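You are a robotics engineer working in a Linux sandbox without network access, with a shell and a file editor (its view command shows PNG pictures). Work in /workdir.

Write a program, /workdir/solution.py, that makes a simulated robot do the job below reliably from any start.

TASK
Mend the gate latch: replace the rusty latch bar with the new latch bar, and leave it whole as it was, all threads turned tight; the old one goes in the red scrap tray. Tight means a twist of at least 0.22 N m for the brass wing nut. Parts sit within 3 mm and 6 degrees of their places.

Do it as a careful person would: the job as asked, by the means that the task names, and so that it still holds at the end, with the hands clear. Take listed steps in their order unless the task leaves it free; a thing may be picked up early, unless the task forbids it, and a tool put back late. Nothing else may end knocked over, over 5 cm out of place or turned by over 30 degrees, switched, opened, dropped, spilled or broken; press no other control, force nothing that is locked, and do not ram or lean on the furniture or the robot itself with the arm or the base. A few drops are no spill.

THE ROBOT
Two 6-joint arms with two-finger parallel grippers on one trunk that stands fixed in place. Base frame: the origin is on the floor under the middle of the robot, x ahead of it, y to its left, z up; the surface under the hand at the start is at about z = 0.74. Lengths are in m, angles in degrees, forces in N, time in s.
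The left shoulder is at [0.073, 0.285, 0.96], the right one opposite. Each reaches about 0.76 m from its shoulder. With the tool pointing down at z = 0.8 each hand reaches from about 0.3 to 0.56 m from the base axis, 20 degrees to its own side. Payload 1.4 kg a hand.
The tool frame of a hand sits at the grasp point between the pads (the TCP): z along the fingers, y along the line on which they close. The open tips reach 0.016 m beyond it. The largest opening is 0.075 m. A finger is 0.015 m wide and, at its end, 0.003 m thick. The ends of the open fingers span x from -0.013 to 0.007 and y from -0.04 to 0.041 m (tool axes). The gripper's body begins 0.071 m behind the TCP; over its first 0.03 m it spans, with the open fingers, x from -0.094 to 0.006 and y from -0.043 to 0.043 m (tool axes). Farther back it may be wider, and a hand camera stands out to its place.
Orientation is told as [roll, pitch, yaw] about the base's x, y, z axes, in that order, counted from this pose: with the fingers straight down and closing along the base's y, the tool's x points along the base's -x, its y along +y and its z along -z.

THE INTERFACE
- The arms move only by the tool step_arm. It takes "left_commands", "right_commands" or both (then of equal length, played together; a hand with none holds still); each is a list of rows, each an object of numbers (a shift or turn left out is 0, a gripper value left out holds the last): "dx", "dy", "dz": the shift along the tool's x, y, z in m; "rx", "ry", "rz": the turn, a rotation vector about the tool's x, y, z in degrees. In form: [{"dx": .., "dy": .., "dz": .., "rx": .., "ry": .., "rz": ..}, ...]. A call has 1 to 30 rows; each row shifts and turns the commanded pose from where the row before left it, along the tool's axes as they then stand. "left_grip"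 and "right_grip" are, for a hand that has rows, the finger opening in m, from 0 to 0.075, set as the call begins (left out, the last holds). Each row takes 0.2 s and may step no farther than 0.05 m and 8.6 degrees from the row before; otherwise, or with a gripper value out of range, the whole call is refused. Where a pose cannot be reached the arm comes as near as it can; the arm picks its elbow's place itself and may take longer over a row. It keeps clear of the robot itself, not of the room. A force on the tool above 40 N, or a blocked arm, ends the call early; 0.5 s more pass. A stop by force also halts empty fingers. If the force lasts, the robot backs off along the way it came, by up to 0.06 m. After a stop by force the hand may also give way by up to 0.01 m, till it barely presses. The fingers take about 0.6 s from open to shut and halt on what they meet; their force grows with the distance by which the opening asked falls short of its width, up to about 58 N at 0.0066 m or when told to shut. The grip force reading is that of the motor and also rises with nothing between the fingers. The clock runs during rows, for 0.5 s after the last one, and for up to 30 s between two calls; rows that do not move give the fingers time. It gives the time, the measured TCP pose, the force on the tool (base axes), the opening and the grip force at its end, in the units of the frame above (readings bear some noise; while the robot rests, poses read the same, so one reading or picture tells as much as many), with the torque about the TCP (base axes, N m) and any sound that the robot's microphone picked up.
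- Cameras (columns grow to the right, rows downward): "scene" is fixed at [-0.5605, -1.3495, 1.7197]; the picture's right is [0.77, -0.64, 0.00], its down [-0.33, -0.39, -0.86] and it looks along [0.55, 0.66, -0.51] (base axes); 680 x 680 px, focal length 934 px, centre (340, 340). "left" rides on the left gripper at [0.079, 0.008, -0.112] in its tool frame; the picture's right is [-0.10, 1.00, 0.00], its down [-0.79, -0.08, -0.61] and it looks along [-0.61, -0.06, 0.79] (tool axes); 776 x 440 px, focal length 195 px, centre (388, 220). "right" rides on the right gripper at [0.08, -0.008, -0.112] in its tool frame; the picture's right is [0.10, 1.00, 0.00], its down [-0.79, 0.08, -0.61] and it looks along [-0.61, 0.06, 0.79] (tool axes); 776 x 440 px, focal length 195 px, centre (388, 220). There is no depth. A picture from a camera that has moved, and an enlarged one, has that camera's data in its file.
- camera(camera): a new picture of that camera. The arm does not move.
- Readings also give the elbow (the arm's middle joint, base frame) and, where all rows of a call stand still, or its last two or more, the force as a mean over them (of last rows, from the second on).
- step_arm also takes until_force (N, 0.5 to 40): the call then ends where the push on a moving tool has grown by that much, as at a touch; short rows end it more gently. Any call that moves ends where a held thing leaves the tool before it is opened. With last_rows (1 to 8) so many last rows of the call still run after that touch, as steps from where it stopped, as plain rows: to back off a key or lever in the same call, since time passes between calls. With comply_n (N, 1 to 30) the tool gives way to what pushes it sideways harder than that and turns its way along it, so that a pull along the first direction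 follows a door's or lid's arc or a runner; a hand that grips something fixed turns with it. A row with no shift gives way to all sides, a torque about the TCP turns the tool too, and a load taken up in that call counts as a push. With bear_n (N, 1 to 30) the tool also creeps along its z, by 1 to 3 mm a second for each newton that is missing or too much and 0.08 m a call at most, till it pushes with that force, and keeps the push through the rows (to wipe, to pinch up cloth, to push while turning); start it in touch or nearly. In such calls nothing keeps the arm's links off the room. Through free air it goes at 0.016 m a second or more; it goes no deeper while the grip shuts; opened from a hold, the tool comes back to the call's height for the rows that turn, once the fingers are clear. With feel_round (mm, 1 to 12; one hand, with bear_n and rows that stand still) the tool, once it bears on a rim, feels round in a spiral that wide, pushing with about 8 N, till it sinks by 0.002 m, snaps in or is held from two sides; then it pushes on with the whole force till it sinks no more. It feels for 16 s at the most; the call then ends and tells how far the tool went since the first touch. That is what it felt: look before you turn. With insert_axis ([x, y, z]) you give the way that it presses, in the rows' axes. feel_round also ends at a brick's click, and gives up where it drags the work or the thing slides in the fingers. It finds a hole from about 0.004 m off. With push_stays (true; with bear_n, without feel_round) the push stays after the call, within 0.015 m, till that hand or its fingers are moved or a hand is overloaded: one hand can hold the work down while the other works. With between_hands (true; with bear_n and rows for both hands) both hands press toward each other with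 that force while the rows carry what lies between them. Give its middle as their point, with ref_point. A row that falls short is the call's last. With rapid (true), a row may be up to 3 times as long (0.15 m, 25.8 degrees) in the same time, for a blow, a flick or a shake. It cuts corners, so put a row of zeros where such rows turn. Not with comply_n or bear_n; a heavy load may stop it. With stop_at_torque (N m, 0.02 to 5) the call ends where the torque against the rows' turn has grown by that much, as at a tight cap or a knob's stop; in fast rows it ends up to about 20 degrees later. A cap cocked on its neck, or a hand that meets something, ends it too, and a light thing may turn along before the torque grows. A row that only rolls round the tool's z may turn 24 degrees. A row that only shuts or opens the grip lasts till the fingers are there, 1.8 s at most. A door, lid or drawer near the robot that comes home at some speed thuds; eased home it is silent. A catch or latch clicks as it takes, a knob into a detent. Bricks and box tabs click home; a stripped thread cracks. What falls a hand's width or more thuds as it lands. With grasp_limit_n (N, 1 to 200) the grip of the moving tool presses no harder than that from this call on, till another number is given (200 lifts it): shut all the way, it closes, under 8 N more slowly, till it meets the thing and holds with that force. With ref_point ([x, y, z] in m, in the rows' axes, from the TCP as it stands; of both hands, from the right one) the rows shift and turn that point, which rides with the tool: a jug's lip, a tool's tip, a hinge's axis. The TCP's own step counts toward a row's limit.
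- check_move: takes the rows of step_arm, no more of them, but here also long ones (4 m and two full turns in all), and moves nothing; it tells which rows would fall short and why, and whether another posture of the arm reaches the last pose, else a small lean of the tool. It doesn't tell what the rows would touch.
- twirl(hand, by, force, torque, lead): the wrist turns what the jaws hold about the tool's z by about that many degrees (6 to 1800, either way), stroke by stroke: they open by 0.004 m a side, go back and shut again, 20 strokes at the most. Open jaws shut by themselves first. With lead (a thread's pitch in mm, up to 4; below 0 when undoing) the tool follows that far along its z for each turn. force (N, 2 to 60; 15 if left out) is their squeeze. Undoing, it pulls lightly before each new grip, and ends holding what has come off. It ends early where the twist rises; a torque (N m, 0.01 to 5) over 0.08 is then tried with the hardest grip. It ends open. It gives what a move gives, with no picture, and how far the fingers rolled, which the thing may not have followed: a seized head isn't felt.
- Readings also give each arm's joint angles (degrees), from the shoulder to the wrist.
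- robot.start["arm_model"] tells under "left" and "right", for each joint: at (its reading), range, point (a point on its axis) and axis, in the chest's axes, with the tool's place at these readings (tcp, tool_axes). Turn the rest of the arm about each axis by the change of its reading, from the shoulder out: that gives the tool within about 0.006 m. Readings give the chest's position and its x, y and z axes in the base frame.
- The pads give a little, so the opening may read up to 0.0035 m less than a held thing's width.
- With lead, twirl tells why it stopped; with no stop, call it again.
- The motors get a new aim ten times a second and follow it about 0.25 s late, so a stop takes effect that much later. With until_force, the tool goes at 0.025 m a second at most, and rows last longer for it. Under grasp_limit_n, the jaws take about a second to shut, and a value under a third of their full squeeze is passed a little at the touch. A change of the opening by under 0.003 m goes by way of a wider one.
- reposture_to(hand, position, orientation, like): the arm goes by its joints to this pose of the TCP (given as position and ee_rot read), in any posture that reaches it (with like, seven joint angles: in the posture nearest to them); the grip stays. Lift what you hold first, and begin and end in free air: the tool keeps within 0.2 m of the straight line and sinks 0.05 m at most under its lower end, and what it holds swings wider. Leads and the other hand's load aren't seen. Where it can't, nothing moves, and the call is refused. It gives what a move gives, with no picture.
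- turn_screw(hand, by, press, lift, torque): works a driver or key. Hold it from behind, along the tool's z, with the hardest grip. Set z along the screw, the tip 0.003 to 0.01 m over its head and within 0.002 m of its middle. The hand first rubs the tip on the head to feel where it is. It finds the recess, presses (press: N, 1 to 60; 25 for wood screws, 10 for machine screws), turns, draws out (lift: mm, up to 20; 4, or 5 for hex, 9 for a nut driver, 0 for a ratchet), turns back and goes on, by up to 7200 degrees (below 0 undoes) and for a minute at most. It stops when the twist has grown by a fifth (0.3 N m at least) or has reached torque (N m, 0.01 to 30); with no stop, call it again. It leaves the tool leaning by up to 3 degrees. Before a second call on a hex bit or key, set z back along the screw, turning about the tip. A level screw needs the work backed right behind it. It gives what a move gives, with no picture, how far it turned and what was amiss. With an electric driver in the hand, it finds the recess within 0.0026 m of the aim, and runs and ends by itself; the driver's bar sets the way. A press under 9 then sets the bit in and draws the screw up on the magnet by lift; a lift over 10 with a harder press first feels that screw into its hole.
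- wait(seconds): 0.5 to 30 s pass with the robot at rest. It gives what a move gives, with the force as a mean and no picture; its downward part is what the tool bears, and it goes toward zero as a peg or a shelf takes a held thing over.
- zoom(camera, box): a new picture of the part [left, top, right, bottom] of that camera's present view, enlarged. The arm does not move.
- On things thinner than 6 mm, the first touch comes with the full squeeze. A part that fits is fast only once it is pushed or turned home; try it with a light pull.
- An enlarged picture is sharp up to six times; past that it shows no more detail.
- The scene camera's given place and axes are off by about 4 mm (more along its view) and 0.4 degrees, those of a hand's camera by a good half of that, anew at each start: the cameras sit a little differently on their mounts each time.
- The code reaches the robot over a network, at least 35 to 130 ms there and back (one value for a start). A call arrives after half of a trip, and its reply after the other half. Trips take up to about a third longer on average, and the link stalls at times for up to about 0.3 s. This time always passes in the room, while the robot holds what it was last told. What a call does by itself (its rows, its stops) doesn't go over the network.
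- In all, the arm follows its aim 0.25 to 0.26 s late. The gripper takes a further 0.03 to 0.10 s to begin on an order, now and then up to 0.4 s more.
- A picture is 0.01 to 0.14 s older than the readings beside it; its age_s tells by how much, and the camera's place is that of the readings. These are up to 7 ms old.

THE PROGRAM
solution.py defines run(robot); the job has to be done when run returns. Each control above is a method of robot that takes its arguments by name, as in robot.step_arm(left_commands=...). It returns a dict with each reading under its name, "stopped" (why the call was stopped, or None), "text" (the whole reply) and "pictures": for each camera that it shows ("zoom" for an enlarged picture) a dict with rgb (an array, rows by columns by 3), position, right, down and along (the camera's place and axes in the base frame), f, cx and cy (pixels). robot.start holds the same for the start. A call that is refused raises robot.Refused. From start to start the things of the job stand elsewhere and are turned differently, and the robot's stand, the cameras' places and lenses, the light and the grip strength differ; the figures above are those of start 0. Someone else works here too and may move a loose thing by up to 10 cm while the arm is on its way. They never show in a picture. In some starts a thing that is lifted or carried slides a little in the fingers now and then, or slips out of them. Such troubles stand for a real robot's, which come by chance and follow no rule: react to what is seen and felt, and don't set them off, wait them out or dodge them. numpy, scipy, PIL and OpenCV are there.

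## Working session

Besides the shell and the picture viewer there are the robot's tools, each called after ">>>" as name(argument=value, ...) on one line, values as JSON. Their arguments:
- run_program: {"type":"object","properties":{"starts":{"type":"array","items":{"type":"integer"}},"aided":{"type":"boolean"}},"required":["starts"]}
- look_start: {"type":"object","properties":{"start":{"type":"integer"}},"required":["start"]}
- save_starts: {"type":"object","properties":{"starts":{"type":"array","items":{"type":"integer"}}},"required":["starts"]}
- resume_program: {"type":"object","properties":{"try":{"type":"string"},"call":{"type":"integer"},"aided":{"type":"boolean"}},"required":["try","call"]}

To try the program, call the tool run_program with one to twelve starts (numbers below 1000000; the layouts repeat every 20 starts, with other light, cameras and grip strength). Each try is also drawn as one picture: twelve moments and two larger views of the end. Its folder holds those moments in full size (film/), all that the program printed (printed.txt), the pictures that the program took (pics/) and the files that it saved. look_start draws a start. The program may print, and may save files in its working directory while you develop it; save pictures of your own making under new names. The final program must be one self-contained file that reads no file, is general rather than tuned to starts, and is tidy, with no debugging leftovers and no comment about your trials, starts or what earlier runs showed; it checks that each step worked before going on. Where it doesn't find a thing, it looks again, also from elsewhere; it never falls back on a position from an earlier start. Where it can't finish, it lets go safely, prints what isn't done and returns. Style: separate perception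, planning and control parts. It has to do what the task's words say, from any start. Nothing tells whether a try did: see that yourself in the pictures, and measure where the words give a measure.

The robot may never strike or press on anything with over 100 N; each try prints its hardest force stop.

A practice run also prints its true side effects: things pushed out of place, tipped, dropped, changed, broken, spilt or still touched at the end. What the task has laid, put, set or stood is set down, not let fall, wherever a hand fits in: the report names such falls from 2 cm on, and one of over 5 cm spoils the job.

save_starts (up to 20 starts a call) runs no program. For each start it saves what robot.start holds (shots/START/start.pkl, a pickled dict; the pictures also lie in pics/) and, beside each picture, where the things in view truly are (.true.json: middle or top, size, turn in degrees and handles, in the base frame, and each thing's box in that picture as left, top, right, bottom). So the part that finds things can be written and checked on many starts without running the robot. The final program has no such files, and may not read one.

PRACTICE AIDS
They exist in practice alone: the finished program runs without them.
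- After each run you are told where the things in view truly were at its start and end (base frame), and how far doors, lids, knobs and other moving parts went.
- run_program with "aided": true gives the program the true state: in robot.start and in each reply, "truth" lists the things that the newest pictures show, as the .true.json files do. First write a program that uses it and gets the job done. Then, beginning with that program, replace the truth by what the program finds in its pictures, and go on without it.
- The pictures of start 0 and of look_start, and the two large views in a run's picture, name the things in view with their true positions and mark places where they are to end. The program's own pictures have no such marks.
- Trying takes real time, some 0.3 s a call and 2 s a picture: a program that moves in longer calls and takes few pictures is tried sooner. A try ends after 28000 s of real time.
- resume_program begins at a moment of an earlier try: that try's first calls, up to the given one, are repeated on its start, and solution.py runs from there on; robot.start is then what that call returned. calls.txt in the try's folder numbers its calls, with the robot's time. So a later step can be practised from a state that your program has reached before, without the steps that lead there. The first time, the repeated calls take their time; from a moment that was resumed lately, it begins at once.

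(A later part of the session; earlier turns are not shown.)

```bash
cd /workdir; cat src/a_geometry.py src/b_models.py
```

```text
"""Mend the gate latch: swap the rusty bar for the new one and screw the latch together again.

The hand cameras measure every part against a solid model of it. The latch board is the
reference from which each arm learns how far its true pose lies from its readings.
"""
import collections
import contextlib
import itertools
from dataclasses import dataclass

import cv2
import numpy as np
from scipy.spatial import ConvexHull
from scipy.spatial.transform import Rotation

# ======================================================================================
# Geometry: poses are 4 x 4 matrices in metres, angles are in degrees unless told otherwise
# ======================================================================================

MM = 0.001
DEG = np.pi / 180
FINGERS_DOWN = np.diag([-1.0, 1.0, -1.0, 1.0])


def frame(rotation, position):
    pose = np.eye(4)
    pose[:3, :3], pose[:3, 3] = rotation, position
    return pose


def shift(x=0.0, y=0.0, z=0.0):
    return frame(np.eye(3), (x, y, z))


def rodrigues(vector):
    return cv2.Rodrigues(np.array(vector, float))[0]


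def turn(x=0.0, y=0.0, z=0.0):
    return frame(rodrigues(np.array([x, y, z]) * DEG), 0.0)


def planar(x, y, z, yaw):
    return shift(x, y, z) @ turn(z=yaw)


def inverse(pose):
    return frame(pose[:3, :3].T, -pose[:3, :3].T @ pose[:3, 3])


def apply(pose, points):
    """Carry points by a pose, or a list of points by each of a stack of poses."""
    origin = pose[:3, 3] if pose.ndim == 2 else pose[:, None, :3, 3]
    return np.asarray(points, float) @ np.swapaxes(pose[..., :3, :3], -1, -2) + origin


def raised(pose, height):
    return shift(z=height) @ pose


def from_vector(vector):
    """The pose for a shift and a rotation vector in radians."""
    return frame(rodrigues(vector[3:]), vector[:3])


def to_vector(pose):
    return np.r_[pose[:3, 3], Rotation.from_matrix(pose[:3, :3]).as_rotvec()]


def difference(goal, pose):
    """Shift and rotation vector, in the outer frame's axes, that take pose to goal."""
    rotation = Rotation.from_matrix(goal[..., :3, :3] @ np.swapaxes(pose[..., :3, :3], -1, -2))
    return np.concatenate([goal[..., :3, 3] - pose[..., :3, 3], rotation.as_rotvec()], axis=-1)


def apart(one, two, points=((0.0, 0.0, 0.0),)):
    """The farthest that any of a body's points lies apart in two poses."""
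    return np.linalg.norm(apply(one, points) - apply(two, points), axis=-1).max()


def displaced(pose, vector):
    return frame(rodrigues(vector[3:]) @ pose[:3, :3], pose[:3, 3] + vector[:3])


def yaw_of(pose):
    return np.arctan2(pose[1, 0] - pose[0, 1], pose[0, 0] + pose[1, 1]) / DEG


def tilt_of(pose):
    return np.arccos(np.clip(pose[2, 2], -1, 1)) / DEG


def wrap(angle, period=360.0):
    return (angle + period / 2) % period - period / 2


def unit(vectors):
    return vectors / (np.linalg.norm(vectors, axis=-1, keepdims=True) + 1e-12)


def orthonormal(matrix):
    left, _, right = np.linalg.svd(matrix)
    return left @ right


def spread(across, height, tilt, yaw):
    """Standard deviations of a pose, given in millimetres and degrees."""
    return np.array([across * MM, across * MM, height * MM, tilt * DEG, tilt * DEG, yaw * DEG])


def box_distance(points, low, high):
    return np.linalg.norm(points - np.clip(points, low, high), axis=-1)


def scattered(points, count):
    """So many of the points, as far from each other as may be."""
    chosen, gaps = [], np.linalg.norm(points - points.mean(axis=0), axis=1)
    for _ in range(count):
        chosen.append(points[gaps.argmax()])
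        gaps = np.minimum(gaps, np.linalg.norm(points - chosen[-1], axis=1))
    return np.array(chosen)


class Solid:
    """A rigid body made of convex pieces (corners in mm), with points along its edges.

    rims lists the mouths of its bores as (x, y, z, radius, facing up or down), and creases
    tells how many of the two creases of a bevel show in a picture."""

    def __init__(self, pieces, rims=(), spacing=2.0, creases=0):
        self.corners = [np.asarray(piece, float) * MM for piece in pieces]
        hulls = [ConvexHull(corners) for corners in self.corners]
        self.planes = [np.unique(hull.equations.round(7), axis=0) for hull in hulls]
        samples = np.array([s for hull in hulls for s in self._edges(hull, spacing * MM)])
        point, _, one, two = samples.transpose(1, 0, 2)
        probes = (one + two, one - two, two - one)
        filled = np.sum([self.distance(point + 0.1 * MM * unit(p)) < 0 for p in probes], axis=0)
        samples = list(samples[filled % 2 == 0]) + [s for rim in rims for s in self._rim(*rim)]
        self.points, self.tangents, self.face_a, self.face_b = np.array(samples).transpose(1, 0, 2)
        outer = np.minimum(np.abs(self.face_a[:, 2]), np.abs(self.face_b[:, 2])) < 0.1
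        bend = np.sum(self.face_a * self.face_b, axis=1)
        self.sharp = bend < np.where(creases + outer >= 2, 0.75, 0.5)
        self.extremes = scattered(self.points, 40)
        self.low, self.high = self.points.min(axis=0), self.points.max(axis=0)
        self.middle = (self.low + self.high) / 2

    @staticmethod
    def _edges(hull, spacing):
        for face, neighbours in enumerate(hull.neighbors):
            for corner, other in enumerate(neighbours):
                one, two = hull.equations[face, :3], hull.equations[other, :3]
                if other > face and one @ two < 0.9995:
                    start, end = hull.points[np.delete(hull.simplices[face], corner)]
                    count = max(1, round(np.linalg.norm(end - start) / spacing))
                    for share in (np.arange(count) + 0.5) / count:
                        yield start + share * (end - start), unit(end - start), one, two

    @staticmethod
    def _rim(x, y, z, radius, facing):
        for cos, sin in circle(1.0, count=24):
            point = np.array([x + radius * cos, y + radius * sin, z]) * MM
            yield np.array([point, (-sin, cos, 0), (0, 0, facing), (-cos, -sin, 0)])

    def distance(self, points):
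        """How far points lie outside the body, at the least; negative inside it."""
        return np.min([(points @ p[:, :3].T + p[:, 3]).max(axis=-1) for p in self.planes], axis=0)

    def hides(self, eye, points, margin=-0.05 * MM):
        """Which points lie behind the body, grown by margin, as seen from eye."""
        hidden = np.zeros(len(points), bool)
        rays = points - eye
        directions = unit(rays)
        for corners, planes in zip(self.corners, self.planes):
            middle = corners.mean(axis=0) - eye
            radius = np.linalg.norm(corners - eye - middle, axis=1).max() + abs(margin)
            near = np.flatnonzero(middle @ middle - (directions @ middle) ** 2 < radius ** 2)
            slope = rays[near] @ planes[:, :3].T + 1e-15
            crossing = (margin - planes[:, :3] @ eye - planes[:, 3]) / slope
            enters = np.where(slope < 0, crossing, 0.0).max(axis=1)
            leaves = np.where(slope > 0, crossing, 1.0).min(axis=1)
            hidden[near[enters < leaves]] = True
        return hidden

    def visible_edges(self, eye):
        """Indices of the points on contours and sharp creases that can be seen from eye."""
        sight = eye - self.points
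        front_a = np.sum(sight * self.face_a, axis=1) > 0
        front_b = np.sum(sight * self.face_b, axis=1) > 0
        index = np.flatnonzero((front_a != front_b) | (front_a & self.sharp))
        return index[~self.hides(eye, self.points[index])]


def circle(radius, x=0.0, y=0.0, count=32):
    angle = np.arange(count) * 2 * np.pi / count
    return np.c_[x + radius * np.cos(angle), y + radius * np.sin(angle)]


def mirrored(half):
    """The outline, symmetric about the x axis, of which half is the upper side."""
    return np.array(list(half) + [(x, -y) for x, y in reversed(half) if y], float)


def inset(outline, distance):
    sides = unit(np.roll(outline, -1, axis=0) - outline)
    inward = np.c_[-sides[:, 1], sides[:, 0]]
    inward *= np.sign(inward[0] @ (np.mean(outline, axis=0) - outline[0]))
    previous = np.roll(inward, 1, axis=0)
    mitre = (inward + previous) / (1 + np.sum(inward * previous, axis=1))[:, None]
    return outline + distance * mitre


def prism(outline, bottom, top, bevel=0.0):
    levels = [(outline, bottom + bevel), (outline, top - bevel)]
    if bevel:
        levels += [(inset(np.array(outline, float), bevel), z) for z in (bottom, top)]
    return [(x, y, z) for ring, z in levels for x, y in ring]


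def lathe(profile, x=0.0, y=0.0):
    """A round piece about an upright axis, from (radius, height) pairs."""
    return [(u, v, z) for radius, z in profile for u, v in circle(radius, x, y)]


def block(x0, x1, y0, y1, z0, z1):
    return list(itertools.product((x0, x1), (y0, y1), (z0, z1)))
# ======================================================================================
# The things of the job. Each has its origin in its underside, with z up
# ======================================================================================

TABLE = 0.74
WOOD = 28 * MM
STUD_TOP = 63.4 * MM
STUDS = {"pivot": (-125, 0), "near": (55, -34), "far": (55, 34)}
TRAY_FLOOR = 4 * MM
PITCH = 1.25 * MM
FINGERTIP = 16 * MM
LEANS = (0, -8, 8, -16, 16, -24, 24, -32, 32)
SIDELONG = [side * lean for lean in range(40, 125, 7) for side in (-1, 1)]


def board_model():
    pieces = [prism(mirrored([(-164.9, 64.8), (164.9, 64.8)]), 0.6, 27.2, 0.9),
              prism(mirrored([(-158, 0), (-140, 26), (23, 26)]), 28, 30.9, 0.6),
              prism(mirrored([(19.9, 26), (40.1, 52), (70, 52), (110.1, 0)]), 28, 30.9, 0.6)]
    for name, (x, y) in STUDS.items():
        post = 37 if name == "pivot" else 46
        pieces += [prism(circle(10.9, x, y), 30.9, post),
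                   lathe([(4, post), (4, 62.6), (3.2, STUD_TOP / MM)], x, y)]
    return Solid(pieces, spacing=4)


def bar_model():
    return Solid([prism(circle(15), 0, 8),
                  prism(mirrored([(8, 10.9), (241, 10.9), (245, 6.9)]), 0, 8, 0.6),
                  prism(circle(7, 100), 8, 18.7),
                  lathe([(7, 18.4), (11, 19.9), (11, 32), (5.9, 37)], 100)],
                 [(0, 0, 8, 4.35, 1)], spacing=7, creases=1)


def rosette_model():
    lobes = np.add.outer(np.arange(8) * 45, [-4, 4]).ravel() * DEG
    return Solid([prism(19.5 * np.c_[np.cos(lobes), np.sin(lobes)], 0, 8, 0.8)],
                 [(0, 0, 8, 4.35, 1)], creases=2)


def strap_model():
    ends = [prism(circle(13.04, 0, y), 0, 8) for y in (-34, 34)]
    return Solid(ends + [prism(mirrored([(-8.95, 28), (8.95, 28)]), 0, 8, 0.6)],
                 [(0, y, 8, 4.35, 1) for y in (-34, 34)])


def nut_model():
    wing = [(7, 2.5), (13.75, 5.25), (17.85, 12), (16.7, 20), (12.2, 20.85), (6.5, 10.1)]
    wings = [[(side * x, y, z) for x, z, y in prism(wing, -2.06, 2.06, 0.4)] for side in (-1, 1)]
    return Solid([prism(circle(8.55), 0, 11.2)] + wings,
                 [(0, 0, 11.2, 4.15, 1), (0, 0, 0, 4.15, -1)], spacing=1.5)


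def leaflet_model():
    return Solid([[(x, y + back, z) for x in (-210, 210) for y, z in ((-55, 0), (17, 297))
                   for back in (0, 2)]], spacing=6)


def leaflet_border(margin):
    """Points along the upper part of the leaflet's outline, so far outside it."""
    sides = [(side * (210 + margin), z) for side in (-1, 1) for z in range(80, 290, 25)]
    top = [(x, 297 + margin) for x in range(-195, 196, 39)]
    return [(x, 0.242 * z - 55, z) for x, z in sides + top]


def tray_border(margin):
    """Points along the tray's rim, so far outside it."""
    half = [(x, 55 + margin) for x in range(-120, 121, 60)] + [(150 + margin, y) for y in (-25, 25)]
    return [(side * x, side * y, 22) for x, y in half for side in (-1, 1)]


@dataclass(eq=False)
class Grasp:
    """The tool's pose in a part's frame, the part's width there, and how little it is liked."""

    pose: np.ndarray
    width: float
    dislike: float = 0.0

    @property
    def opening(self):
        return min(self.width + 15 * MM, 47 * MM)


def tool_at(point, yaw, lean):
    """The tool's pose with the fingertips down at point (mm); it leans about its closing line."""
    clear = 4 * abs(np.cos(lean * DEG)) + 6 * abs(np.sin(lean * DEG))
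    return (shift(*np.add(point, (0, 0, clear)) * MM) @ turn(z=yaw) @ turn(y=lean)
            @ FINGERS_DOWN @ shift(1.5 * MM, 0, 4 * MM - FINGERTIP))


def grasps_at(point, yaws, width, dislike=0.0, leans=LEANS):
    return [Grasp(tool_at(point, yaw, lean), width * MM, dislike) for yaw in yaws for lean in leans]


def nut_grasp(yaw, lean):
    """A wing nut is held by the hub at a yaw of 0 and by the tips of its wings at 90."""
    by_hub = abs(wrap(yaw, 180)) < 45
    return Grasp(tool_at((0, 0, 3), yaw, lean), (17 if by_hub else 35.7) * MM, 0.5 * by_hub)


@dataclass(eq=False)
class Kind:
    """What a thing looks like and, for a part, how it is taken. Lengths are in mm here."""

    solid: Solid
    paint: tuple                 # ranges of log red/green, green/blue, brightness; the table is 0
    spots: list                  # points that show that colour
    coarseness: float            # the step in which it is sought
    beside: list = ()            # for each spot, a point that does not show the colour
    least_seen: float = 0.5      # the share of its edges that has to be in view to know it by
    symmetry: int = 360
    yaws: tuple = None           # the range of its yaw, if it cannot be turned just anyhow
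    rests: tuple = ((0, 0),)     # the ways it can lie, as its roll and the height of its origin
    holes: tuple = ((0, 0, 0),)
    grasps: list = ()
    weight: float = 0


TAN = ((0.05, 0.14), (0.08, 0.22), (-1.1, 0.1))
RUST = ((0.22, 0.6), (0.1, 0.45), (-1.8, 0.1))
IRON = ((-0.08, 0.02), (-0.16, -0.035), (-2.2, 0.1))
BRASS = ((0.0, 0.45), (0.45, 2.5), (-2.2, 0.4))
RED = ((0.35, 1.5), (-0.1, 0.3), (-2.0, 0.1))
PAPER = ((-0.05, 0.05), (-0.06, 0.08), (-0.4, 0.4))

BOARD = Kind(board_model(), TAN,
             [(x, y, 28) for x in (-140, -80, -20, 110, 145) for y in (-50, 52)], 8)
TRAY = Kind(Solid([block(-150, 150, -54.5, 54.5, 0, 29)], spacing=5), RED,
            tray_border(-12), 8, tray_border(22), least_seen=0.4, symmetry=180)
TRAY_WALLS = Solid([np.multiply(wall, (side, side, 1)) for side in (-1, 1) for wall in
                    (block(-145, 145, 50, 55, 0, 30), block(145, 150, -55, 55, 0, 30))], spacing=20)
LEAFLET = Kind(leaflet_model(), PAPER, leaflet_border(-12), 8, leaflet_border(12),
               least_seen=0.18, yaws=(-112, -68))
BAR_GRASPS = [grasp for yaw in range(0, 360, 15)
              for grasp in grasps_at((100, 0, 13), [yaw], 22, np.cos(yaw * DEG) ** 2)]
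NEW_BAR, RUSTY_BAR = (
    Kind(bar_model(), paint, [(x, 0, 7) for x in (12, 40, 70, 100, 140, 170, 200, 235)], 5,
         rests=((0, 0), (95, 13), (-95, 13)), weight=4.0,
         grasps=BAR_GRASPS + grasps_at((100, 0, 20), (90, 270), 22, 1.0, SIDELONG))
    for paint in (IRON, RUST))
ROSETTE = Kind(rosette_model(), IRON, [(x, y, 7) for x, y in circle(12, count=8)], 2.5,
               symmetry=45, weight=0.6, grasps=grasps_at((0, 0, 1.5), np.arange(22.5, 360, 45), 36))
STRAP = Kind(strap_model(), IRON, [(0, y, 7) for y in (-43, -24, -8, 8, 24, 43)], 3,
             symmetry=180, weight=1.1, holes=((0, -34, 0), (0, 34, 0)),
             grasps=[grasp for y, width in ((0, 18), (-12, 18), (12, 18), (-34, 26), (34, 26))
                     for grasp in grasps_at((0, y, 1.5), (90, 270), width, abs(y) / 5)])
NUT = Kind(nut_model(), BRASS, [(-13, 0, 13), (13, 0, 13), (0, -6, 6), (0, 6, 6)], 2,
           symmetry=180, rests=((0, 0), (90, 8.5), (123, 13.3)), weight=0.25,
           grasps=[nut_grasp(yaw, lean) for yaw in range(0, 360, 90) for lean in LEANS]
           + grasps_at((0, 0, 5), (90, 270), 35.7, 1.0, SIDELONG)
           + [grasp for x in (-13, 13) for grasp in grasps_at((x, 0, 12), (0, 180), 4.1, 4.0)])


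@dataclass(eq=False)
class Thing:
    """One thing in the room: where it was last seen, and its seat in the board's frame."""

    name: str
    kind: Kind
    seat: np.ndarray = None
    pose: np.ndarray = None

    @property
    def middle(self):
        return apply(self.pose, self.kind.solid.middle)


# ======================================================================================
# The robot's body
# ======================================================================================


def finger_model(side):
    levels = [[(5.1, 0, 15), (-6.3, 0, 15), (6.0, 2.45, 15), (-6.3, 2, 15)],
              [(5.9, 0.65, -11.4), (-29.5, 0.65, -11.4), (5.3, 7.75, -11.4), (-29.5, 3, -11.4)],
              [(5.4, 3.9, -57.5), (-45.8, 3.9, -57.5), (6.0, 26.2, -57.5), (-45.8, 5, -57.5)]]
    return Solid([np.array(a + b) * (1, side, 1) for a, b in zip(levels, levels[1:])], spacing=1)


FINGERS = {side: finger_model(side) for side in (-1, 1)}
SHOULDERS = shift(z=0.96)
SHELF = Solid([block(-100, 163, -437, 437, 793, 855)], spacing=4)
PALM = Solid([block(-94, 9, -66, 66, -76, -53), block(-94, 0, -40, 40, -220, -76)])


def on_both_fingers(poses, points, opening):
    """Where some points of a finger, in mm, lie on both fingers for a stack of tool poses."""
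    points = np.array(points) * MM + np.reshape(opening, (-1, 1, 1)) * (0, 0.5, 0)
    return apply(poses, np.concatenate([points, points * (1, -1, 1)], axis=1))


class Kinematics:
    """The joint chain of one arm. Joint angles are in radians, one set or a stack of them."""

    JOINTS = [0, 1, 3, 4, 5, 6]
    LEAST_ELBOW_BEND = 30 * DEG

    def __init__(self, model, chest):
        def listed(key):
            return np.array(model[key], float)[self.JOINTS]

        self.home = listed("at") * DEG
        self.limits = listed("range").T * DEG
        self.limits[0, 2] = self.LEAST_ELBOW_BEND
        self.points = apply(chest, listed("point"))
        self.axes = unit(listed("axis")) @ chest[:3, :3].T
        self.tool = chest @ frame(orthonormal(np.transpose(model["tool_axes"])), model["tcp"])
        self.twists = np.zeros((6, 4, 4))
        self.twists[:, :3, :3] = np.cross(np.eye(3), self.axes[:, None])
        self.twists[:, :3, 3] = np.cross(self.points, self.axes)

    def chain(self, joints):
        """The tool's pose, and a point and the direction of each joint's axis."""
        angles = (joints - self.home)[..., None, None]
        steps = (np.eye(4) + np.sin(angles) * self.twists
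                 + (1 - np.cos(angles)) * (self.twists @ self.twists))
        links = np.stack(list(itertools.accumulate(np.moveaxis(steps, -3, 0), np.matmul)), -3)
        points, axes = (np.einsum("...jab,jb->...ja", links[..., :3, :3], vectors)
                        for vectors in (self.points, self.axes))
        return links[..., 5, :, :] @ self.tool, points + links[..., :3, 3], axes

    def forward(self, joints):
        """The tool's pose, and for each joint the shift and turn that it gives the tool."""
        pose, points, axes = self.chain(joints)
        return pose, np.concatenate([np.cross(axes, pose[..., None, :3, 3] - points), axes], -1)

    def solve(self, goal, joints=None):
        """Joint angles, elbow up or near the given ones, for a pose, and whether they reach it."""
        if joints is None:
            away = goal[..., :2, 3] - self.points[0, :2]
            bearing = np.arctan2(away[..., 1], away[..., 0])
            roll = wrap(bearing - np.arctan2(-goal[..., 0, 1], goal[..., 1, 1]), 2 * np.pi)
            joints = np.stack(np.broadcast_arrays(bearing, 0.5, 1.9, 0.75, np.pi / 2, roll), -1)
        for _ in range(14):
            pose, slopes = self.forward(joints)
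            error = difference(goal, pose)
            reached = np.abs(error).max(axis=-1) < 2e-5
            if reached.all():
                break
            normal = slopes @ np.swapaxes(slopes, -1, -2) + 1e-5 * np.eye(6)
            step = np.linalg.solve(normal, slopes @ error[..., None])[..., 0]
            joints = joints + step / np.maximum(1.0, 2 * np.abs(step).max(axis=-1, keepdims=True))
        return joints, reached

    def balls(self, joints, opening):
        """Centres and radii of balls round camera, hand and wrist for a stack of postures."""
        poses, points, axes = self.chain(joints)
        body = apply(poses, np.array([(88, 0, -122), (-44, 0, -110), (-44, 0, -167)]) * MM)
        wrist = np.stack([body[:, 2] - 73 * MM * axes[:, 4], points[:, 3]], axis=1)
        palm = on_both_fingers(poses, [(-6.6, 43, -75), (-94, 43, -75)], 0.0)
        fingers = on_both_fingers(poses, [(6, 3, 16), (5.6, 14, -21), (5.3, 25, -58),
                                          (5.3, 25, -70), (-100, 25, -64)], opening)
        return (np.concatenate([body, wrist, palm, fingers], axis=1),
                np.array([22, 33, 33, 33, 40] + [0] * 14) * MM)
```

```bash
cd /workdir; cat src/c_fit.py src/d_scene.py
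```

```text
# ======================================================================================
# Perception
# ======================================================================================


class View:
    """One picture. Its methods take points and poses in the camera's own frame."""

    DIRECTIONS = 8

    def __init__(self, picture, white=None):
        self.rgb = np.asarray(picture["rgb"], np.float32)
        self.focal = picture["f"]
        self.centre = np.array([picture["cx"], picture["cy"]]) - 0.5
        axes = np.column_stack([picture[key] for key in ("right", "down", "along")])
        self.read_pose = frame(orthonormal(axes), picture["position"])
        self.pose = self.read_pose
        self.blinds = []
        self.white = self._bright_colour() if white is None else white
        self._blurred = {}

    def _bright_colour(self):
        brightness = self.rgb.mean(axis=2)
        low, high = np.percentile(brightness, (85, 97))
        return np.median(self.rgb[(brightness >= low) & (brightness <= high)], axis=0)

    def project(self, points):
        return self.focal * points[..., :2] / np.maximum(points[..., 2:], 1e-3) + self.centre

    def inside(self, pixels, border=3):
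        size = np.array(self.rgb.shape[1::-1]) - 1
        return np.all((pixels >= border) & (pixels <= size - border), axis=-1)

    def shows(self, points, others=()):
        """Which points are in the picture and hidden neither by the hand nor by others."""
        seen = self.inside(self.project(points)) & (points[:, 2] > 0.02)
        bodies = self.blinds + [(solid, pose, 0.6 * MM) for solid, pose in others]
        for solid, pose, margin in bodies:
            back = inverse(pose)
            seen[seen] = ~solid.hides(back[:3, 3], apply(back, points[seen]), margin)
        return seen

    def features(self, blur):
        """The blurred picture as brightness and two colour differences."""
        level = max(0, round(2 * np.log2(blur / 0.7)))
        if level not in self._blurred:
            smooth = cv2.GaussianBlur(self.rgb, (0, 0), 0.7 * 2 ** (level / 2))
            mix = np.array([[0.33, 0.34, 0.33], [1.0, -1.0, 0.0], [0.5, 0.5, -1.0]], np.float32)
            self._blurred[level] = smooth @ mix.T
        return self._blurred[level]

    def paint_map(self, paint):
        """For each pixel, from 0 to 1, how well it matches a colour."""
        logs = np.log((cv2.GaussianBlur(self.rgb, (0, 0), 1.2) + 8) / (self.white + 8))
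        colour = np.dstack([-np.diff(logs, axis=2), logs.mean(axis=2)])
        excess = (colour - np.clip(colour, *np.transpose(paint))) / (0.03, 0.025, 0.2)
        return np.exp(-np.sum(excess ** 2, axis=2))

    def edge_maps(self, tolerance):
        """For each direction and pixel, how plain an edge runs across it within tolerance."""
        features = self.features(1.0)
        by_row, by_column = np.gradient(features, axis=(0, 1)) / (features[..., :1] + 60)
        angles = np.arange(self.DIRECTIONS) * np.pi / self.DIRECTIONS
        across = np.array([np.linalg.norm(by_column * float(np.cos(a)) + by_row * float(np.sin(a)),
                                          axis=2) for a in angles])
        plain = np.clip((across - 2 * np.roll(across, len(angles) // 2, axis=0)) / 0.04 - 0.4, 0, 1)
        disc = cv2.getStructuringElement(cv2.MORPH_ELLIPSE, (2 * int(tolerance) + 1,) * 2)
        return np.array([cv2.GaussianBlur(cv2.dilate(layer, disc), (0, 0), 0.5 * tolerance)
                         for layer in plain])

    def blind_map(self, others):
        """The pixels on the picture's border, behind the hand or on other bodies."""
        height, width = self.rgb.shape[:2]
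        pixels = np.dstack(np.meshgrid(np.arange(2, width, 4), np.arange(2, height, 4)))
        rays = np.dstack([(pixels - self.centre) / self.focal, np.ones(pixels.shape[:2])])
        blind = ~self.shows(rays.reshape(-1, 3), others).reshape(rays.shape[:2])
        return blind.repeat(4, axis=0).repeat(4, axis=1)[:height, :width]

    def cells(self, points):
        """Row and column of the pixels nearest to some points."""
        last = np.array(self.rgb.shape[1::-1]) - 1
        pixels = np.clip(self.project(points) + 0.5, 0, last).astype(int)
        return pixels[..., 1], pixels[..., 0]


def sample(image, pixels):
    pixels = pixels.astype(np.float32)
    return cv2.remap(image, pixels[..., 0], pixels[..., 1], cv2.INTER_LINEAR,
                     borderMode=cv2.BORDER_REPLICATE)


class EdgeMatches:
    """A solid's visible edge points in a view, each with the picture's edges near it."""

    CHOICES = 4

    def __init__(self, view, solid, pose, others, reach):
        self.view = view
        index = solid.visible_edges(inverse(pose)[:3, 3])
        self.index = index[view.shows(apply(pose, solid.points[index]), others)]
        self.points = solid.points[self.index]
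        if len(self.points) < 8:
            self.points = self.points[:0]
            return
        seen = apply(pose, self.points)
        self.pixels = view.project(seen)
        ahead = apply(pose, self.points + 0.1 * MM * solid.tangents[self.index])
        along = unit(view.project(ahead) - self.pixels)
        self.normals = np.c_[-along[:, 1], along[:, 0]]
        self.scale = view.focal / seen[:, 2]
        self.step = np.maximum(0.5, reach * self.scale / 12)
        self.offsets, self.strength = self._scan(along)

    def _scan(self, along):
        ticks = np.arange(-14, 15) * self.step[:, None]
        line = self.pixels[:, None] + ticks[..., None] * self.normals[:, None]
        aside = np.maximum(1.5, self.step)[:, None, None]
        blur = 0.6 * np.median(self.step)
        image = self.view.features(blur)
        before, middle, after = (sample(image, line + side * aside * along[:, None])
                                 for side in (-1, 0, 1))
        profile = (before + middle + after) / 3
        across = np.linalg.norm(profile[:, 2:] - profile[:, :-2], axis=2) / self.step[:, None]
        lengthwise = np.linalg.norm((after - before) / aside, axis=2)[:, 1:-1]
        left, peak, right = across[:, :-2], across[:, 1:-1], across[:, 2:]
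        is_edge = (peak > left) & (peak >= right) & (peak > 1.8 * lengthwise[:, 1:-1])
        contrast = is_edge * peak * max(1.0, blur) / (profile[:, 2:-2, 0] + 60)
        fine = 0.5 * (left - right) / np.minimum(left - 2 * peak + right, -1e-9)
        places = ticks[:, 2:-2] + np.clip(fine, -1, 1) * self.step[:, None]
        best = np.argsort(-contrast, axis=1)[:, :self.CHOICES]
        contrast = np.take_along_axis(contrast, best, axis=1)
        strength = contrast ** 3 / (contrast ** 3 + 0.04 ** 3)
        strength *= np.sqrt(contrast / (contrast[:, :1] + 1e-9))
        return np.take_along_axis(places, best, axis=1), strength

    def linearise(self, pose, tolerance):
        """Gaps in metres to the likeliest edges, their weights, and their slopes by the pose."""
        seen = apply(pose, self.points)
        moved = np.sum((self.view.project(seen) - self.pixels) * self.normals, axis=1)
        gaps = self.offsets - moved[:, None]
        width = np.maximum(tolerance * self.scale, 0.7)[:, None]
        likely = self.strength * np.exp(-0.5 * (gaps / width) ** 2)
        choice = np.arange(len(gaps)), likely.argmax(axis=1)
        deeper = -np.sum(self.normals * seen[:, :2], axis=1) / seen[:, 2]
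        slope = np.c_[self.normals, deeper] @ pose[:3, :3]
        return gaps[choice] / self.scale, likely[choice], np.c_[slope, np.cross(self.points, slope)]


@dataclass
class Fit:
    """A measured pose, the share of count edge points that were found, and its certainty."""

    pose: np.ndarray
    support: float = 0.0
    count: int = 0
    information: np.ndarray = None
    paint: float = 0.0


def fit_from(pose, view, solid, guess, sigma, reach, others):
    """Lay a solid's edges on those of the picture, seeking up to reach from the given pose."""
    prior = np.diag(sigma ** -2.0)
    stages = max(2, int(np.ceil(np.log2(reach / MM))) + 1)
    for span in np.geomspace(reach, 1.2 * MM, stages):
        matches = EdgeMatches(view, solid, pose, others, span)
        count = len(matches.points)
        if not count:
            return Fit(pose)
        noise = np.hypot(0.1 * MM, 0.3 / matches.scale) * np.sqrt(1 + count / 30)
        for tolerance in span * np.array([0.6, 0.5, 0.4, 0.3, 0.25, 0.25]):
            gaps, weights, slopes = matches.linearise(pose, tolerance)
            weighted = slopes.T * weights / noise ** 2
            information = weighted @ slopes
            pull = weighted @ gaps + prior @ to_vector(inverse(pose) @ guess)
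            pose = pose @ from_vector(np.linalg.solve(information + prior, pull))
    return Fit(pose, float(np.mean(np.minimum(1.0, 2 * weights))), count, information)


def fit_solid(view, solid, guess, sigma, reach, others=(), tries=1, enough=0.93):
    """The best of some fits; guess and sigma tell what is known of the pose beforehand."""
    best = Fit(guess)
    for scatter in np.r_[np.zeros((1, 6)), np.random.default_rng(0).normal(size=(tries - 1, 6))]:
        start = guess @ from_vector(0.7 * scatter * sigma)
        fit = fit_from(start, view, solid, guess, sigma, reach, others)
        best = max(best, fit, key=lambda f: f.support)
        if best.support >= enough:
            break
    return fit_from(best.pose, view, solid, guess, sigma, 1.6 * MM, others)


def paint_share(view, kind, pose, others=()):
    """How much of what is seen of a thing has the colour that it should have."""
    spots = apply(pose, np.array(kind.spots) * MM)
    spots = spots[view.shows(spots, others)]
    return view.paint_map(kind.paint)[view.cells(spots)].mean() if len(spots) else 0.0


def search(view, kind, places, count, known=()):
    """The poses, in the base frame and at one of the places each, that look most like a kind."""
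    solid, step, to_camera = kind.solid, kind.coarseness * MM, inverse(view.pose)
    places = places[view.inside(view.project(apply(to_camera, places)), -60)]
    if not len(places):
        return []
    origins, middle = apply(to_camera, places), places.mean(axis=0)
    edges = view.edge_maps(max(1.0, 0.7 * step * view.focal / np.median(origins[:, 2])))
    paint, blind = view.paint_map(kind.paint), view.blind_map([(SHELF, to_camera), *known])
    paint = np.array([paint, 1 - paint])
    paint[:, blind], edges[:, blind] = 0.35, 0.35
    outside = np.repeat([0, 1], [len(kind.spots), len(kind.beside)])
    centre = solid.middle * (1, 1, 0)
    swing = 1.3 * step / np.linalg.norm((solid.points - centre)[:, :2], axis=1).max() / DEG
    found = []
    for roll, height in kind.rests:
        for yaw in np.arange(*(kind.yaws or (0, 360 if roll else kind.symmetry)), swing):
            lying = planar(0, 0, height * MM, yaw) @ turn(x=roll) @ shift(*-centre)
            seen = frame(to_camera[:3, :3], 0.0) @ lying
            spots = apply(seen, np.array([*kind.spots, *kind.beside]) * MM)
            colour = paint[(outside,) + view.cells(origins[:, None] + spots)]
            if kind.beside:
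                colour = np.minimum(*np.split(colour, 2, axis=1))
            colour = colour.mean(axis=1)
            likely = np.argsort(-colour)[:max(100, min(1500, np.sum(colour > 0.6)))]
            likely = likely[colour[likely] > 0.38]
            index = solid.visible_edges(apply(inverse(lying), view.pose[:3, 3] - middle))
            if not len(likely) or not len(index):
                continue
            index = index[::len(index) // 60 + 1]
            points = origins[likely, None] + apply(seen, solid.points[index])
            normals = np.cross(points, apply(frame(seen[:3, :3], 0.0), solid.tangents[index]))
            direction = np.arctan2(normals[..., 1], normals[..., 0]) * len(edges) / np.pi
            layer = np.round(direction).astype(int) % len(edges)
            score = edges[(layer,) + view.cells(points)].mean(axis=1) + (2.0 if kind.beside else 0.5) * colour[likely]
            found += [(score[best], places[likely[best]], lying) for best in np.argsort(-score)[:8]]
    poses = []
    for _, place, lying in sorted(found, key=lambda entry: -entry[0]):
        pose = shift(*place) @ lying
        if all(apart(pose, other, solid.extremes) > 3 * step for other in poses):
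            poses.append(pose)
        if len(poses) == count:
            break
    return poses
class Calibration:
    """A Kalman filter for the board's place and for the errors of both arms' readings.

    Each arm has joint offsets, joint play, a passing error that fades as the arm moves away
    from where it last saw the board, and errors of its own place and of its camera's mount."""

    SIDES = ("left", "right")
    PRIORS = {"offset": np.array([0.8, 0.9, 0.9, 3.0, 2.5, 3.0]) * DEG,
              "play": np.array([0.06, 0.03, 0.03, 0.03, 0.08, 0.08]) * DEG,
              "passing": np.array([0.08, 0.15, 0.2, 0.2, 0.12, 0.12]) * DEG,
              "stand": spread(25, 10, 0.8, 0.01),
              "mount": spread(1.8, 1.8, 0.15, 0.15)}
    FADE = 25 * DEG

    def __init__(self):
        self.at, deviations = {}, [np.array([0.5, 0.5, 3.0])]
        for count, (side, name) in enumerate(itertools.product(self.SIDES, self.PRIORS)):
            self.at[side, name] = slice(3 + 6 * count, 9 + 6 * count)
            deviations.append(self.PRIORS[name])
        self.covariance = np.diag(np.concatenate(deviations) ** 2)
        self.state = np.zeros(len(self.covariance))
        self.last_joints = {side: np.zeros(6) for side in self.SIDES}
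        for side in self.SIDES:
            self.state[self.at[side, "play"]] = np.array([0.15, 0, 0, 0, 0.05, 0.05]) * DEG

    @property
    def board(self):
        return planar(self.state[0], self.state[1], TABLE, self.state[2] / DEG)

    def reset_board(self, pose):
        self.state[:3] = pose[0, 3], pose[1, 3], yaw_of(pose) * DEG
        self.covariance[:3], self.covariance[:, :3] = 0.0, 0.0
        self.covariance[:3, :3] = np.diag([0.05, 0.05, 0.3]) ** 2

    def _fade(self, side, joints):
        return np.exp(-np.linalg.norm(joints - self.last_joints[side]) / self.FADE)

    def joint_error(self, side, joints, play):
        """True minus read joint angles; play tells which way each joint last moved."""
        offset, slack, passing = (self.state[self.at[side, name]]
                                  for name in ("offset", "play", "passing"))
        return offset - slack * play + self._fade(side, joints) * passing

    def offset(self, side):
        return self.state[self.at[side, "offset"]]

    def stand(self, side):
        """The shift and turn of the arm as a whole."""
        return SHOULDERS @ from_vector(self.state[self.at[side, "stand"]]) @ inverse(SHOULDERS)

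    def anchor(self, arm):
        """Take in that the hand's position, unlike its turn, is read right to some millimetres."""
        def predict():
            return self.stand(arm.side) @ arm.kinematics.chain(joints + self.offset(arm.side))[0]

        ahead = SHOULDERS @ shift(0.29, arm.kinematics.points[0, 1]) @ FINGERS_DOWN
        joints, _ = arm.kinematics.solve(ahead)
        self.update(predict, Fit(ahead, information=np.diag(spread(2.5, 2, 90, 90) ** -2)), np.inf)

    def mount(self, arm):
        return displaced(arm.given_mount, self.state[self.at[arm.side, "mount"]])

    def camera(self, arm):
        return arm.pose @ self.mount(arm)

    def advance(self, arm):
        """Carry the passing error over to the arm's present posture."""
        where, fade = self.at[arm.side, "passing"], 0.9 * self._fade(arm.side, arm.joints)
        self.state[where] *= fade
        self.covariance[where] *= fade
        self.covariance[:, where] *= fade
        self.covariance[where, where] += (1 - fade ** 2) * np.diag(self.PRIORS["passing"] ** 2)
        self.covariance[:3, :3] += np.diag([0.05 * MM, 0.05 * MM, 0.02 * DEG]) ** 2
        self.last_joints[arm.side] = arm.joints

    def _slopes(self, predict):
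        back, columns = inverse(predict()), []
        for index in range(len(self.state)):
            self.state[index] += 1e-5
            columns.append(to_vector(back @ predict()) / 1e-5)
            self.state[index] -= 1e-5
        return np.transpose(columns)

    def uncertainty(self, predict):
        slopes = self._slopes(predict)
        return np.sqrt(np.diag(slopes @ self.covariance @ slopes.T))

    def update(self, predict, fit, gate):
        """Take in a measurement of the pose that predict() gives, unless it is too far off."""
        noise = np.linalg.inv(fit.information + np.eye(6))
        noise += np.diag(spread(0.03, 0.05, 0.03, 0.02) ** 2)
        before = self.state.copy()
        for _ in range(2):
            slopes = self._slopes(predict)
            surprise = to_vector(inverse(predict()) @ fit.pose) + slopes @ (self.state - before)
            weight = np.linalg.inv(slopes @ self.covariance @ slopes.T + noise)
            gain = self.covariance @ slopes.T @ weight
            self.state = before + gain @ surprise
        if surprise @ weight @ surprise > gate ** 2:
            self.state = before
            return False
        self.covariance -= gain @ slopes @ self.covariance
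        self.covariance = (self.covariance + self.covariance.T) / 2
        return True
```

```bash
cd /workdir; cat src/e_scene.py
```

```text
class Scene:
    """Where everything is, in the base frame, as the hand cameras have last seen it."""

    ROUND_THE_FINGERS = [208, 50, 568, 254]
    LIKELY = 0.7
    SURE = 0.83

    def __init__(self, robot):
        self.robot, self.calibration = robot, Calibration()
        self.white = {side: View(robot.start["pictures"][side]).white for side in Calibration.SIDES}
        pivot = np.array(STUDS["pivot"]) * MM
        self.board = Thing("latch board", BOARD)
        self.tray = Thing("scrap tray", TRAY)
        self.leaflet = Thing("leaflet", LEAFLET)
        self.rusty_bar = Thing("rusty bar", RUSTY_BAR, shift(*pivot, 37 * MM))
        self.new_bar = Thing("new bar", NEW_BAR, shift(*pivot, 37 * MM))
        self.rosette = Thing("rosette", ROSETTE, shift(*pivot, 45 * MM))
        self.strap = Thing("strap", STRAP, shift(55 * MM, 0, 46 * MM))
        self.nuts = [Thing(f"{name} wing nut", NUT,
                           shift(x * MM, y * MM, (53 if name == "pivot" else 54) * MM))
                     for name, (x, y) in STUDS.items()]
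        self.parts = [self.rusty_bar, self.new_bar, self.rosette, self.strap] + self.nuts

    def bodies(self, but=None, base=np.eye(4)):
        """Solid and pose of the board, the tray, the parts and the robot's shelf."""
        return [(TRAY_WALLS if thing is self.tray else thing.kind.solid, base @ thing.pose)
                for thing in [self.board, self.tray] + self.parts
                if thing is not but and thing.pose is not None] + [(SHELF, base)]

    def clearance(self, part, pose):
        """How far a part at a pose would be from the nearest other body."""
        points = apply(pose, part.kind.solid.points)
        return min(solid.distance(apply(inverse(where), points)).min()
                   for solid, where in self.bodies(part))

    def ground(self, points):
        """The height of the table, or of the board or the tray's floor on it, under points."""
        heights = np.full(len(points), TABLE)
        for thing, height in ((self.tray, TRAY_FLOOR), (self.board, WOOD)):
            if thing.pose is not None:
                local = np.abs(apply(inverse(thing.pose), points))
                heights[np.all((local < thing.kind.solid.high)[:, :2], axis=1)] = TABLE + height
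        return heights

    def seat(self, part):
        return self.board.pose @ part.seat

    def from_seat(self, part):
        return inverse(self.seat(part)) @ part.pose

    def on_stud(self, part):
        """Whether a part's holes are round their studs."""
        studs = np.array(part.kind.holes) * MM
        holes = apply(self.from_seat(part), studs)
        gaps = np.linalg.norm((holes[:, None] - studs)[..., :2], axis=2).min(axis=1)
        return (gaps.max() < 3 * MM and tilt_of(part.pose) < 20
                and holes[:, 2].max() + part.seat[2, 3] < STUD_TOP - 0.4 * MM)

    def seated(self, part):
        """Whether a part is down in its place, and turned as it should be."""
        seen = self.from_seat(part)
        askew = 0.0 if part.kind is NUT else wrap(yaw_of(seen), part.kind.symmetry)
        return (self.on_stud(part) and abs(askew) < 4 and tilt_of(seen) < 4
                and apart(seen, np.eye(4), [part.kind.solid.middle]) < 2.2 * MM)

    def in_tray(self, part):
        corners = apply(inverse(self.tray.pose) @ part.pose, part.kind.solid.extremes)
        return bool(np.all(np.abs(corners) < TRAY.solid.high + (2 * MM, 2 * MM, 22 * MM)))

    def picture(self, arm, wide=False):
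        """A new view that knows its true place and what the hand hides in it."""
        if wide:
            reply = self.robot.camera(camera=arm.side)
        else:
            reply = self.robot.zoom(camera=arm.side, box=self.ROUND_THE_FINGERS)
        view = View(reply["pictures"][arm.side if wide else "zoom"], self.white[arm.side])
        view.pose = self.calibration.camera(arm)
        tool = inverse(self.calibration.mount(arm))
        view.blinds = [(finger, tool @ shift(y=side * arm.opening / 2), 0.8 * MM)
                       for side, finger in FINGERS.items()] + [(PALM, tool, 0.0)]
        return view

    def calibrate_mount(self, arm):
        """Learn from the fingers in the picture how the camera sits on the hand."""
        view = self.picture(arm)
        view.blinds = view.blinds[-1:]
        for side, finger in FINGERS.items():
            def predict():
                return inverse(self.calibration.mount(arm)) @ shift(y=side * arm.opening / 2)

            fit = fit_solid(view, finger, predict(), spread(2.5, 2.5, 0.2, 0.2), 5 * MM, tries=8)
            if fit.support > 0.6:
                self.calibration.update(predict, fit, gate=6)

    def glimpse_board(self, view):
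        """Take the likeliest rough place of the board in a wide view. Tells if there is one."""
        below = shift(view.pose[0, 3] + 0.12, view.pose[1, 3], TABLE)
        poses = search(view, BOARD, self.places(self.board, below, 0.45), 1)
        if poses and self.board.pose is None:
            self.board.pose = poses[0]
            for part in self.parts:
                part.pose = None if part is self.new_bar else self.seat(part)
        if poses:
            self._relocate_board(poses[0])
        return bool(poses)

    def align(self, arm, view):
        """Measure the board in a view and correct the arm by it. Tells whether it was seen."""
        calibration = self.calibration

        def predict():
            return inverse(calibration.camera(arm)) @ calibration.board

        def fit_board(guess, sigma, reach, tries):
            covers = self.bodies(self.board, guess @ inverse(self.board.pose))
            return fit_solid(view, BOARD.solid, guess, sigma, reach, covers, tries, 0.87)

        calibration.advance(arm)
        sigma, fit = calibration.uncertainty(predict), Fit(predict())
        if sigma[:3].max() < 5 * MM:
            fit = fit_board(fit.pose, 3 * sigma, 4 * MM, 6)
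        if fit.support < self.LIKELY:
            for pose in search(view, BOARD, self.places(self.board, self.board.pose, 0.15), 3):
                other = fit_board(inverse(view.pose) @ pose, spread(6, 12, 3.5, 2), 8 * MM, 20)
                fit = max(fit, other, key=lambda f: f.support)
                if fit.support > self.SURE:
                    break
        if fit.support < self.LIKELY or fit.count < 50:
            return False
        if not calibration.update(predict, fit, gate=7):
            self._relocate_board(view.pose @ fit.pose)
            if not calibration.update(predict, fit, gate=10):
                return False
        self._sight_shelf(arm, view)
        self._follow_board([self.tray, self.leaflet] + self.parts)
        view.pose = calibration.camera(arm)
        return True

    def _sight_shelf(self, arm, view):
        """Tie an arm to the base frame by the edge of the shelf, if its camera looks over that."""
        def predict():
            return inverse(self.calibration.camera(arm))

        sigma = self.calibration.uncertainty(predict)
        if view.pose[0, 3] < SHELF.high[0] and sigma[5] > 0.2 * DEG:
            fit = fit_solid(view, SHELF, predict(), spread(10, 0.1, 0.01, 3), 12 * MM, tries=8)
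            if fit.support > 0.9 and fit.count > 25:
                fit.information /= 100
                self.calibration.update(predict, fit, gate=5)

    def _relocate_board(self, pose):
        """The board has been found elsewhere, with all that lies on it."""
        self.calibration.reset_board(pose)
        self._follow_board([part for part in self.parts if part.pose is not None
                            and self.ground(part.middle[None])[0] >= TABLE + WOOD])

    def _follow_board(self, things):
        """Take the board's newest estimate, and let some things keep their places beside it."""
        change = self.calibration.board @ inverse(self.board.pose)
        for thing in things:
            if thing.pose is not None:
                thing.pose = change @ thing.pose
        self.board.pose = self.calibration.board

    def places(self, thing, near, radius):
        """The places round a pose where the middle of a thing's underside might be."""
        kind = thing.kind
        ticks = np.arange(-radius, radius, kind.coarseness * MM)
        places = np.dstack(np.meshgrid(ticks, ticks, TABLE)).reshape(-1, 3)
        places = places[np.linalg.norm(places[:, :2], axis=1) <= radius] + (*near[:2, 3], 0)
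        if thing in self.parts:
            places[:, 2] = self.ground(places)
            upper = places[places[:, 2] >= TABLE + WOOD] + (0, 0, 20 * MM)
            places = np.r_[places, upper, apply(self.seat(thing), [kind.solid.middle * (1, 1, 0)])]
        return places[(places[:, 0] > 0.05) & (places[:, 0] < 0.75)]

    def _judge(self, view, thing, guess, sigma, reach, tries, least_seen):
        """A fit in the base frame, made anew from where it ends for as long as that is far off.

        It has no support if its colour is wrong, little of it is seen or it lies in another."""
        kind, to_camera = thing.kind, inverse(view.pose)
        others, guess = self.bodies(thing, to_camera), to_camera @ guess
        fit = fit_solid(view, kind.solid, guess, sigma, reach, others, tries)
        for _ in range(3):
            if fit.support < 0.5 or np.all(np.abs(to_vector(inverse(guess) @ fit.pose)) < sigma):
                break
            guess = fit.pose
            fit = fit_solid(view, kind.solid, guess, sigma, reach, others, tries)
        whole = len(kind.solid.visible_edges(inverse(fit.pose)[:3, 3]))
        fit.paint = paint_share(view, kind, fit.pose, others)
        fit.pose = view.pose @ fit.pose
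        if fit.count < least_seen * whole or fit.paint < 0.2 or not self._fits_in(thing, fit.pose):
            fit.support = 0.0
        return fit

    def _fits_in(self, thing, pose):
        if thing not in self.parts:
            return tilt_of(pose) < 5
        middle = apply(pose, thing.kind.solid.middle)
        twins = [other for other in self.parts if other.kind is thing.kind and other is not thing]
        return (apply(pose, thing.kind.solid.extremes)[:, 2].min() > TABLE - 12 * MM
                and self.clearance(thing, pose) > -6 * MM
                and all(np.linalg.norm(twin.middle - middle) > 13 * MM for twin in twins))

    def measure(self, view, thing, sigma=spread(3, 1.5, 1.5, 4), guess=None):
        """Measure a thing about where it is thought to be. Tells whether it is there."""
        guess = thing.pose if guess is None else guess
        fit = self._judge(view, thing, guess, sigma, 3.5 * MM, 8, 0.25)
        if fit.support >= self.LIKELY:
            thing.pose = fit.pose
        return fit.support >= self.LIKELY

    def seek(self, view, thing, near, radius, least=LIKELY):
        """Search a view for a thing within radius of a pose. Returns how well it was seen."""
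        kind, step = thing.kind, thing.kind.coarseness
        sigma = spread(step + 1, 5, 7, 7) if thing in self.parts else spread(step, 4, 0.7, 3)
        known = [(kind.solid, inverse(view.pose) @ twin.pose) for twin in self.parts
                 if twin.kind is kind and twin is not thing]
        fits = [self._judge(view, thing, pose, sigma, 1.5 * step * MM, 6, kind.least_seen)
                for pose in search(view, kind, self.places(thing, near, radius), 8, known)]
        fits = [fit for fit in fits if fit.support >= least]
        if not fits:
            return 0.0
        best = max(fits, key=lambda fit: fit.support + 0.2 * fit.paint)
        if thing.pose is not None and tilt_of(best.pose) < 45:
            change = yaw_of(best.pose) - yaw_of(thing.pose)
            best.pose = best.pose @ turn(z=wrap(change, kind.symmetry) - change)
        thing.pose = best.pose
        if thing in self.parts:
            self._keep_above_seat(view, thing)
        return best.support

    def _keep_above_seat(self, view, part):
        """A picture tells depth least well: a part that seems sunk into its seat is nearer."""
        sunk, sight = -self.from_seat(part)[2, 3], (view.pose - part.pose)[:3, 3]
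        if sunk > 0 and apart(part.pose, self.seat(part)) < 0.01:
            part.pose = shift(*sight * sunk / sight[2]) @ part.pose
```

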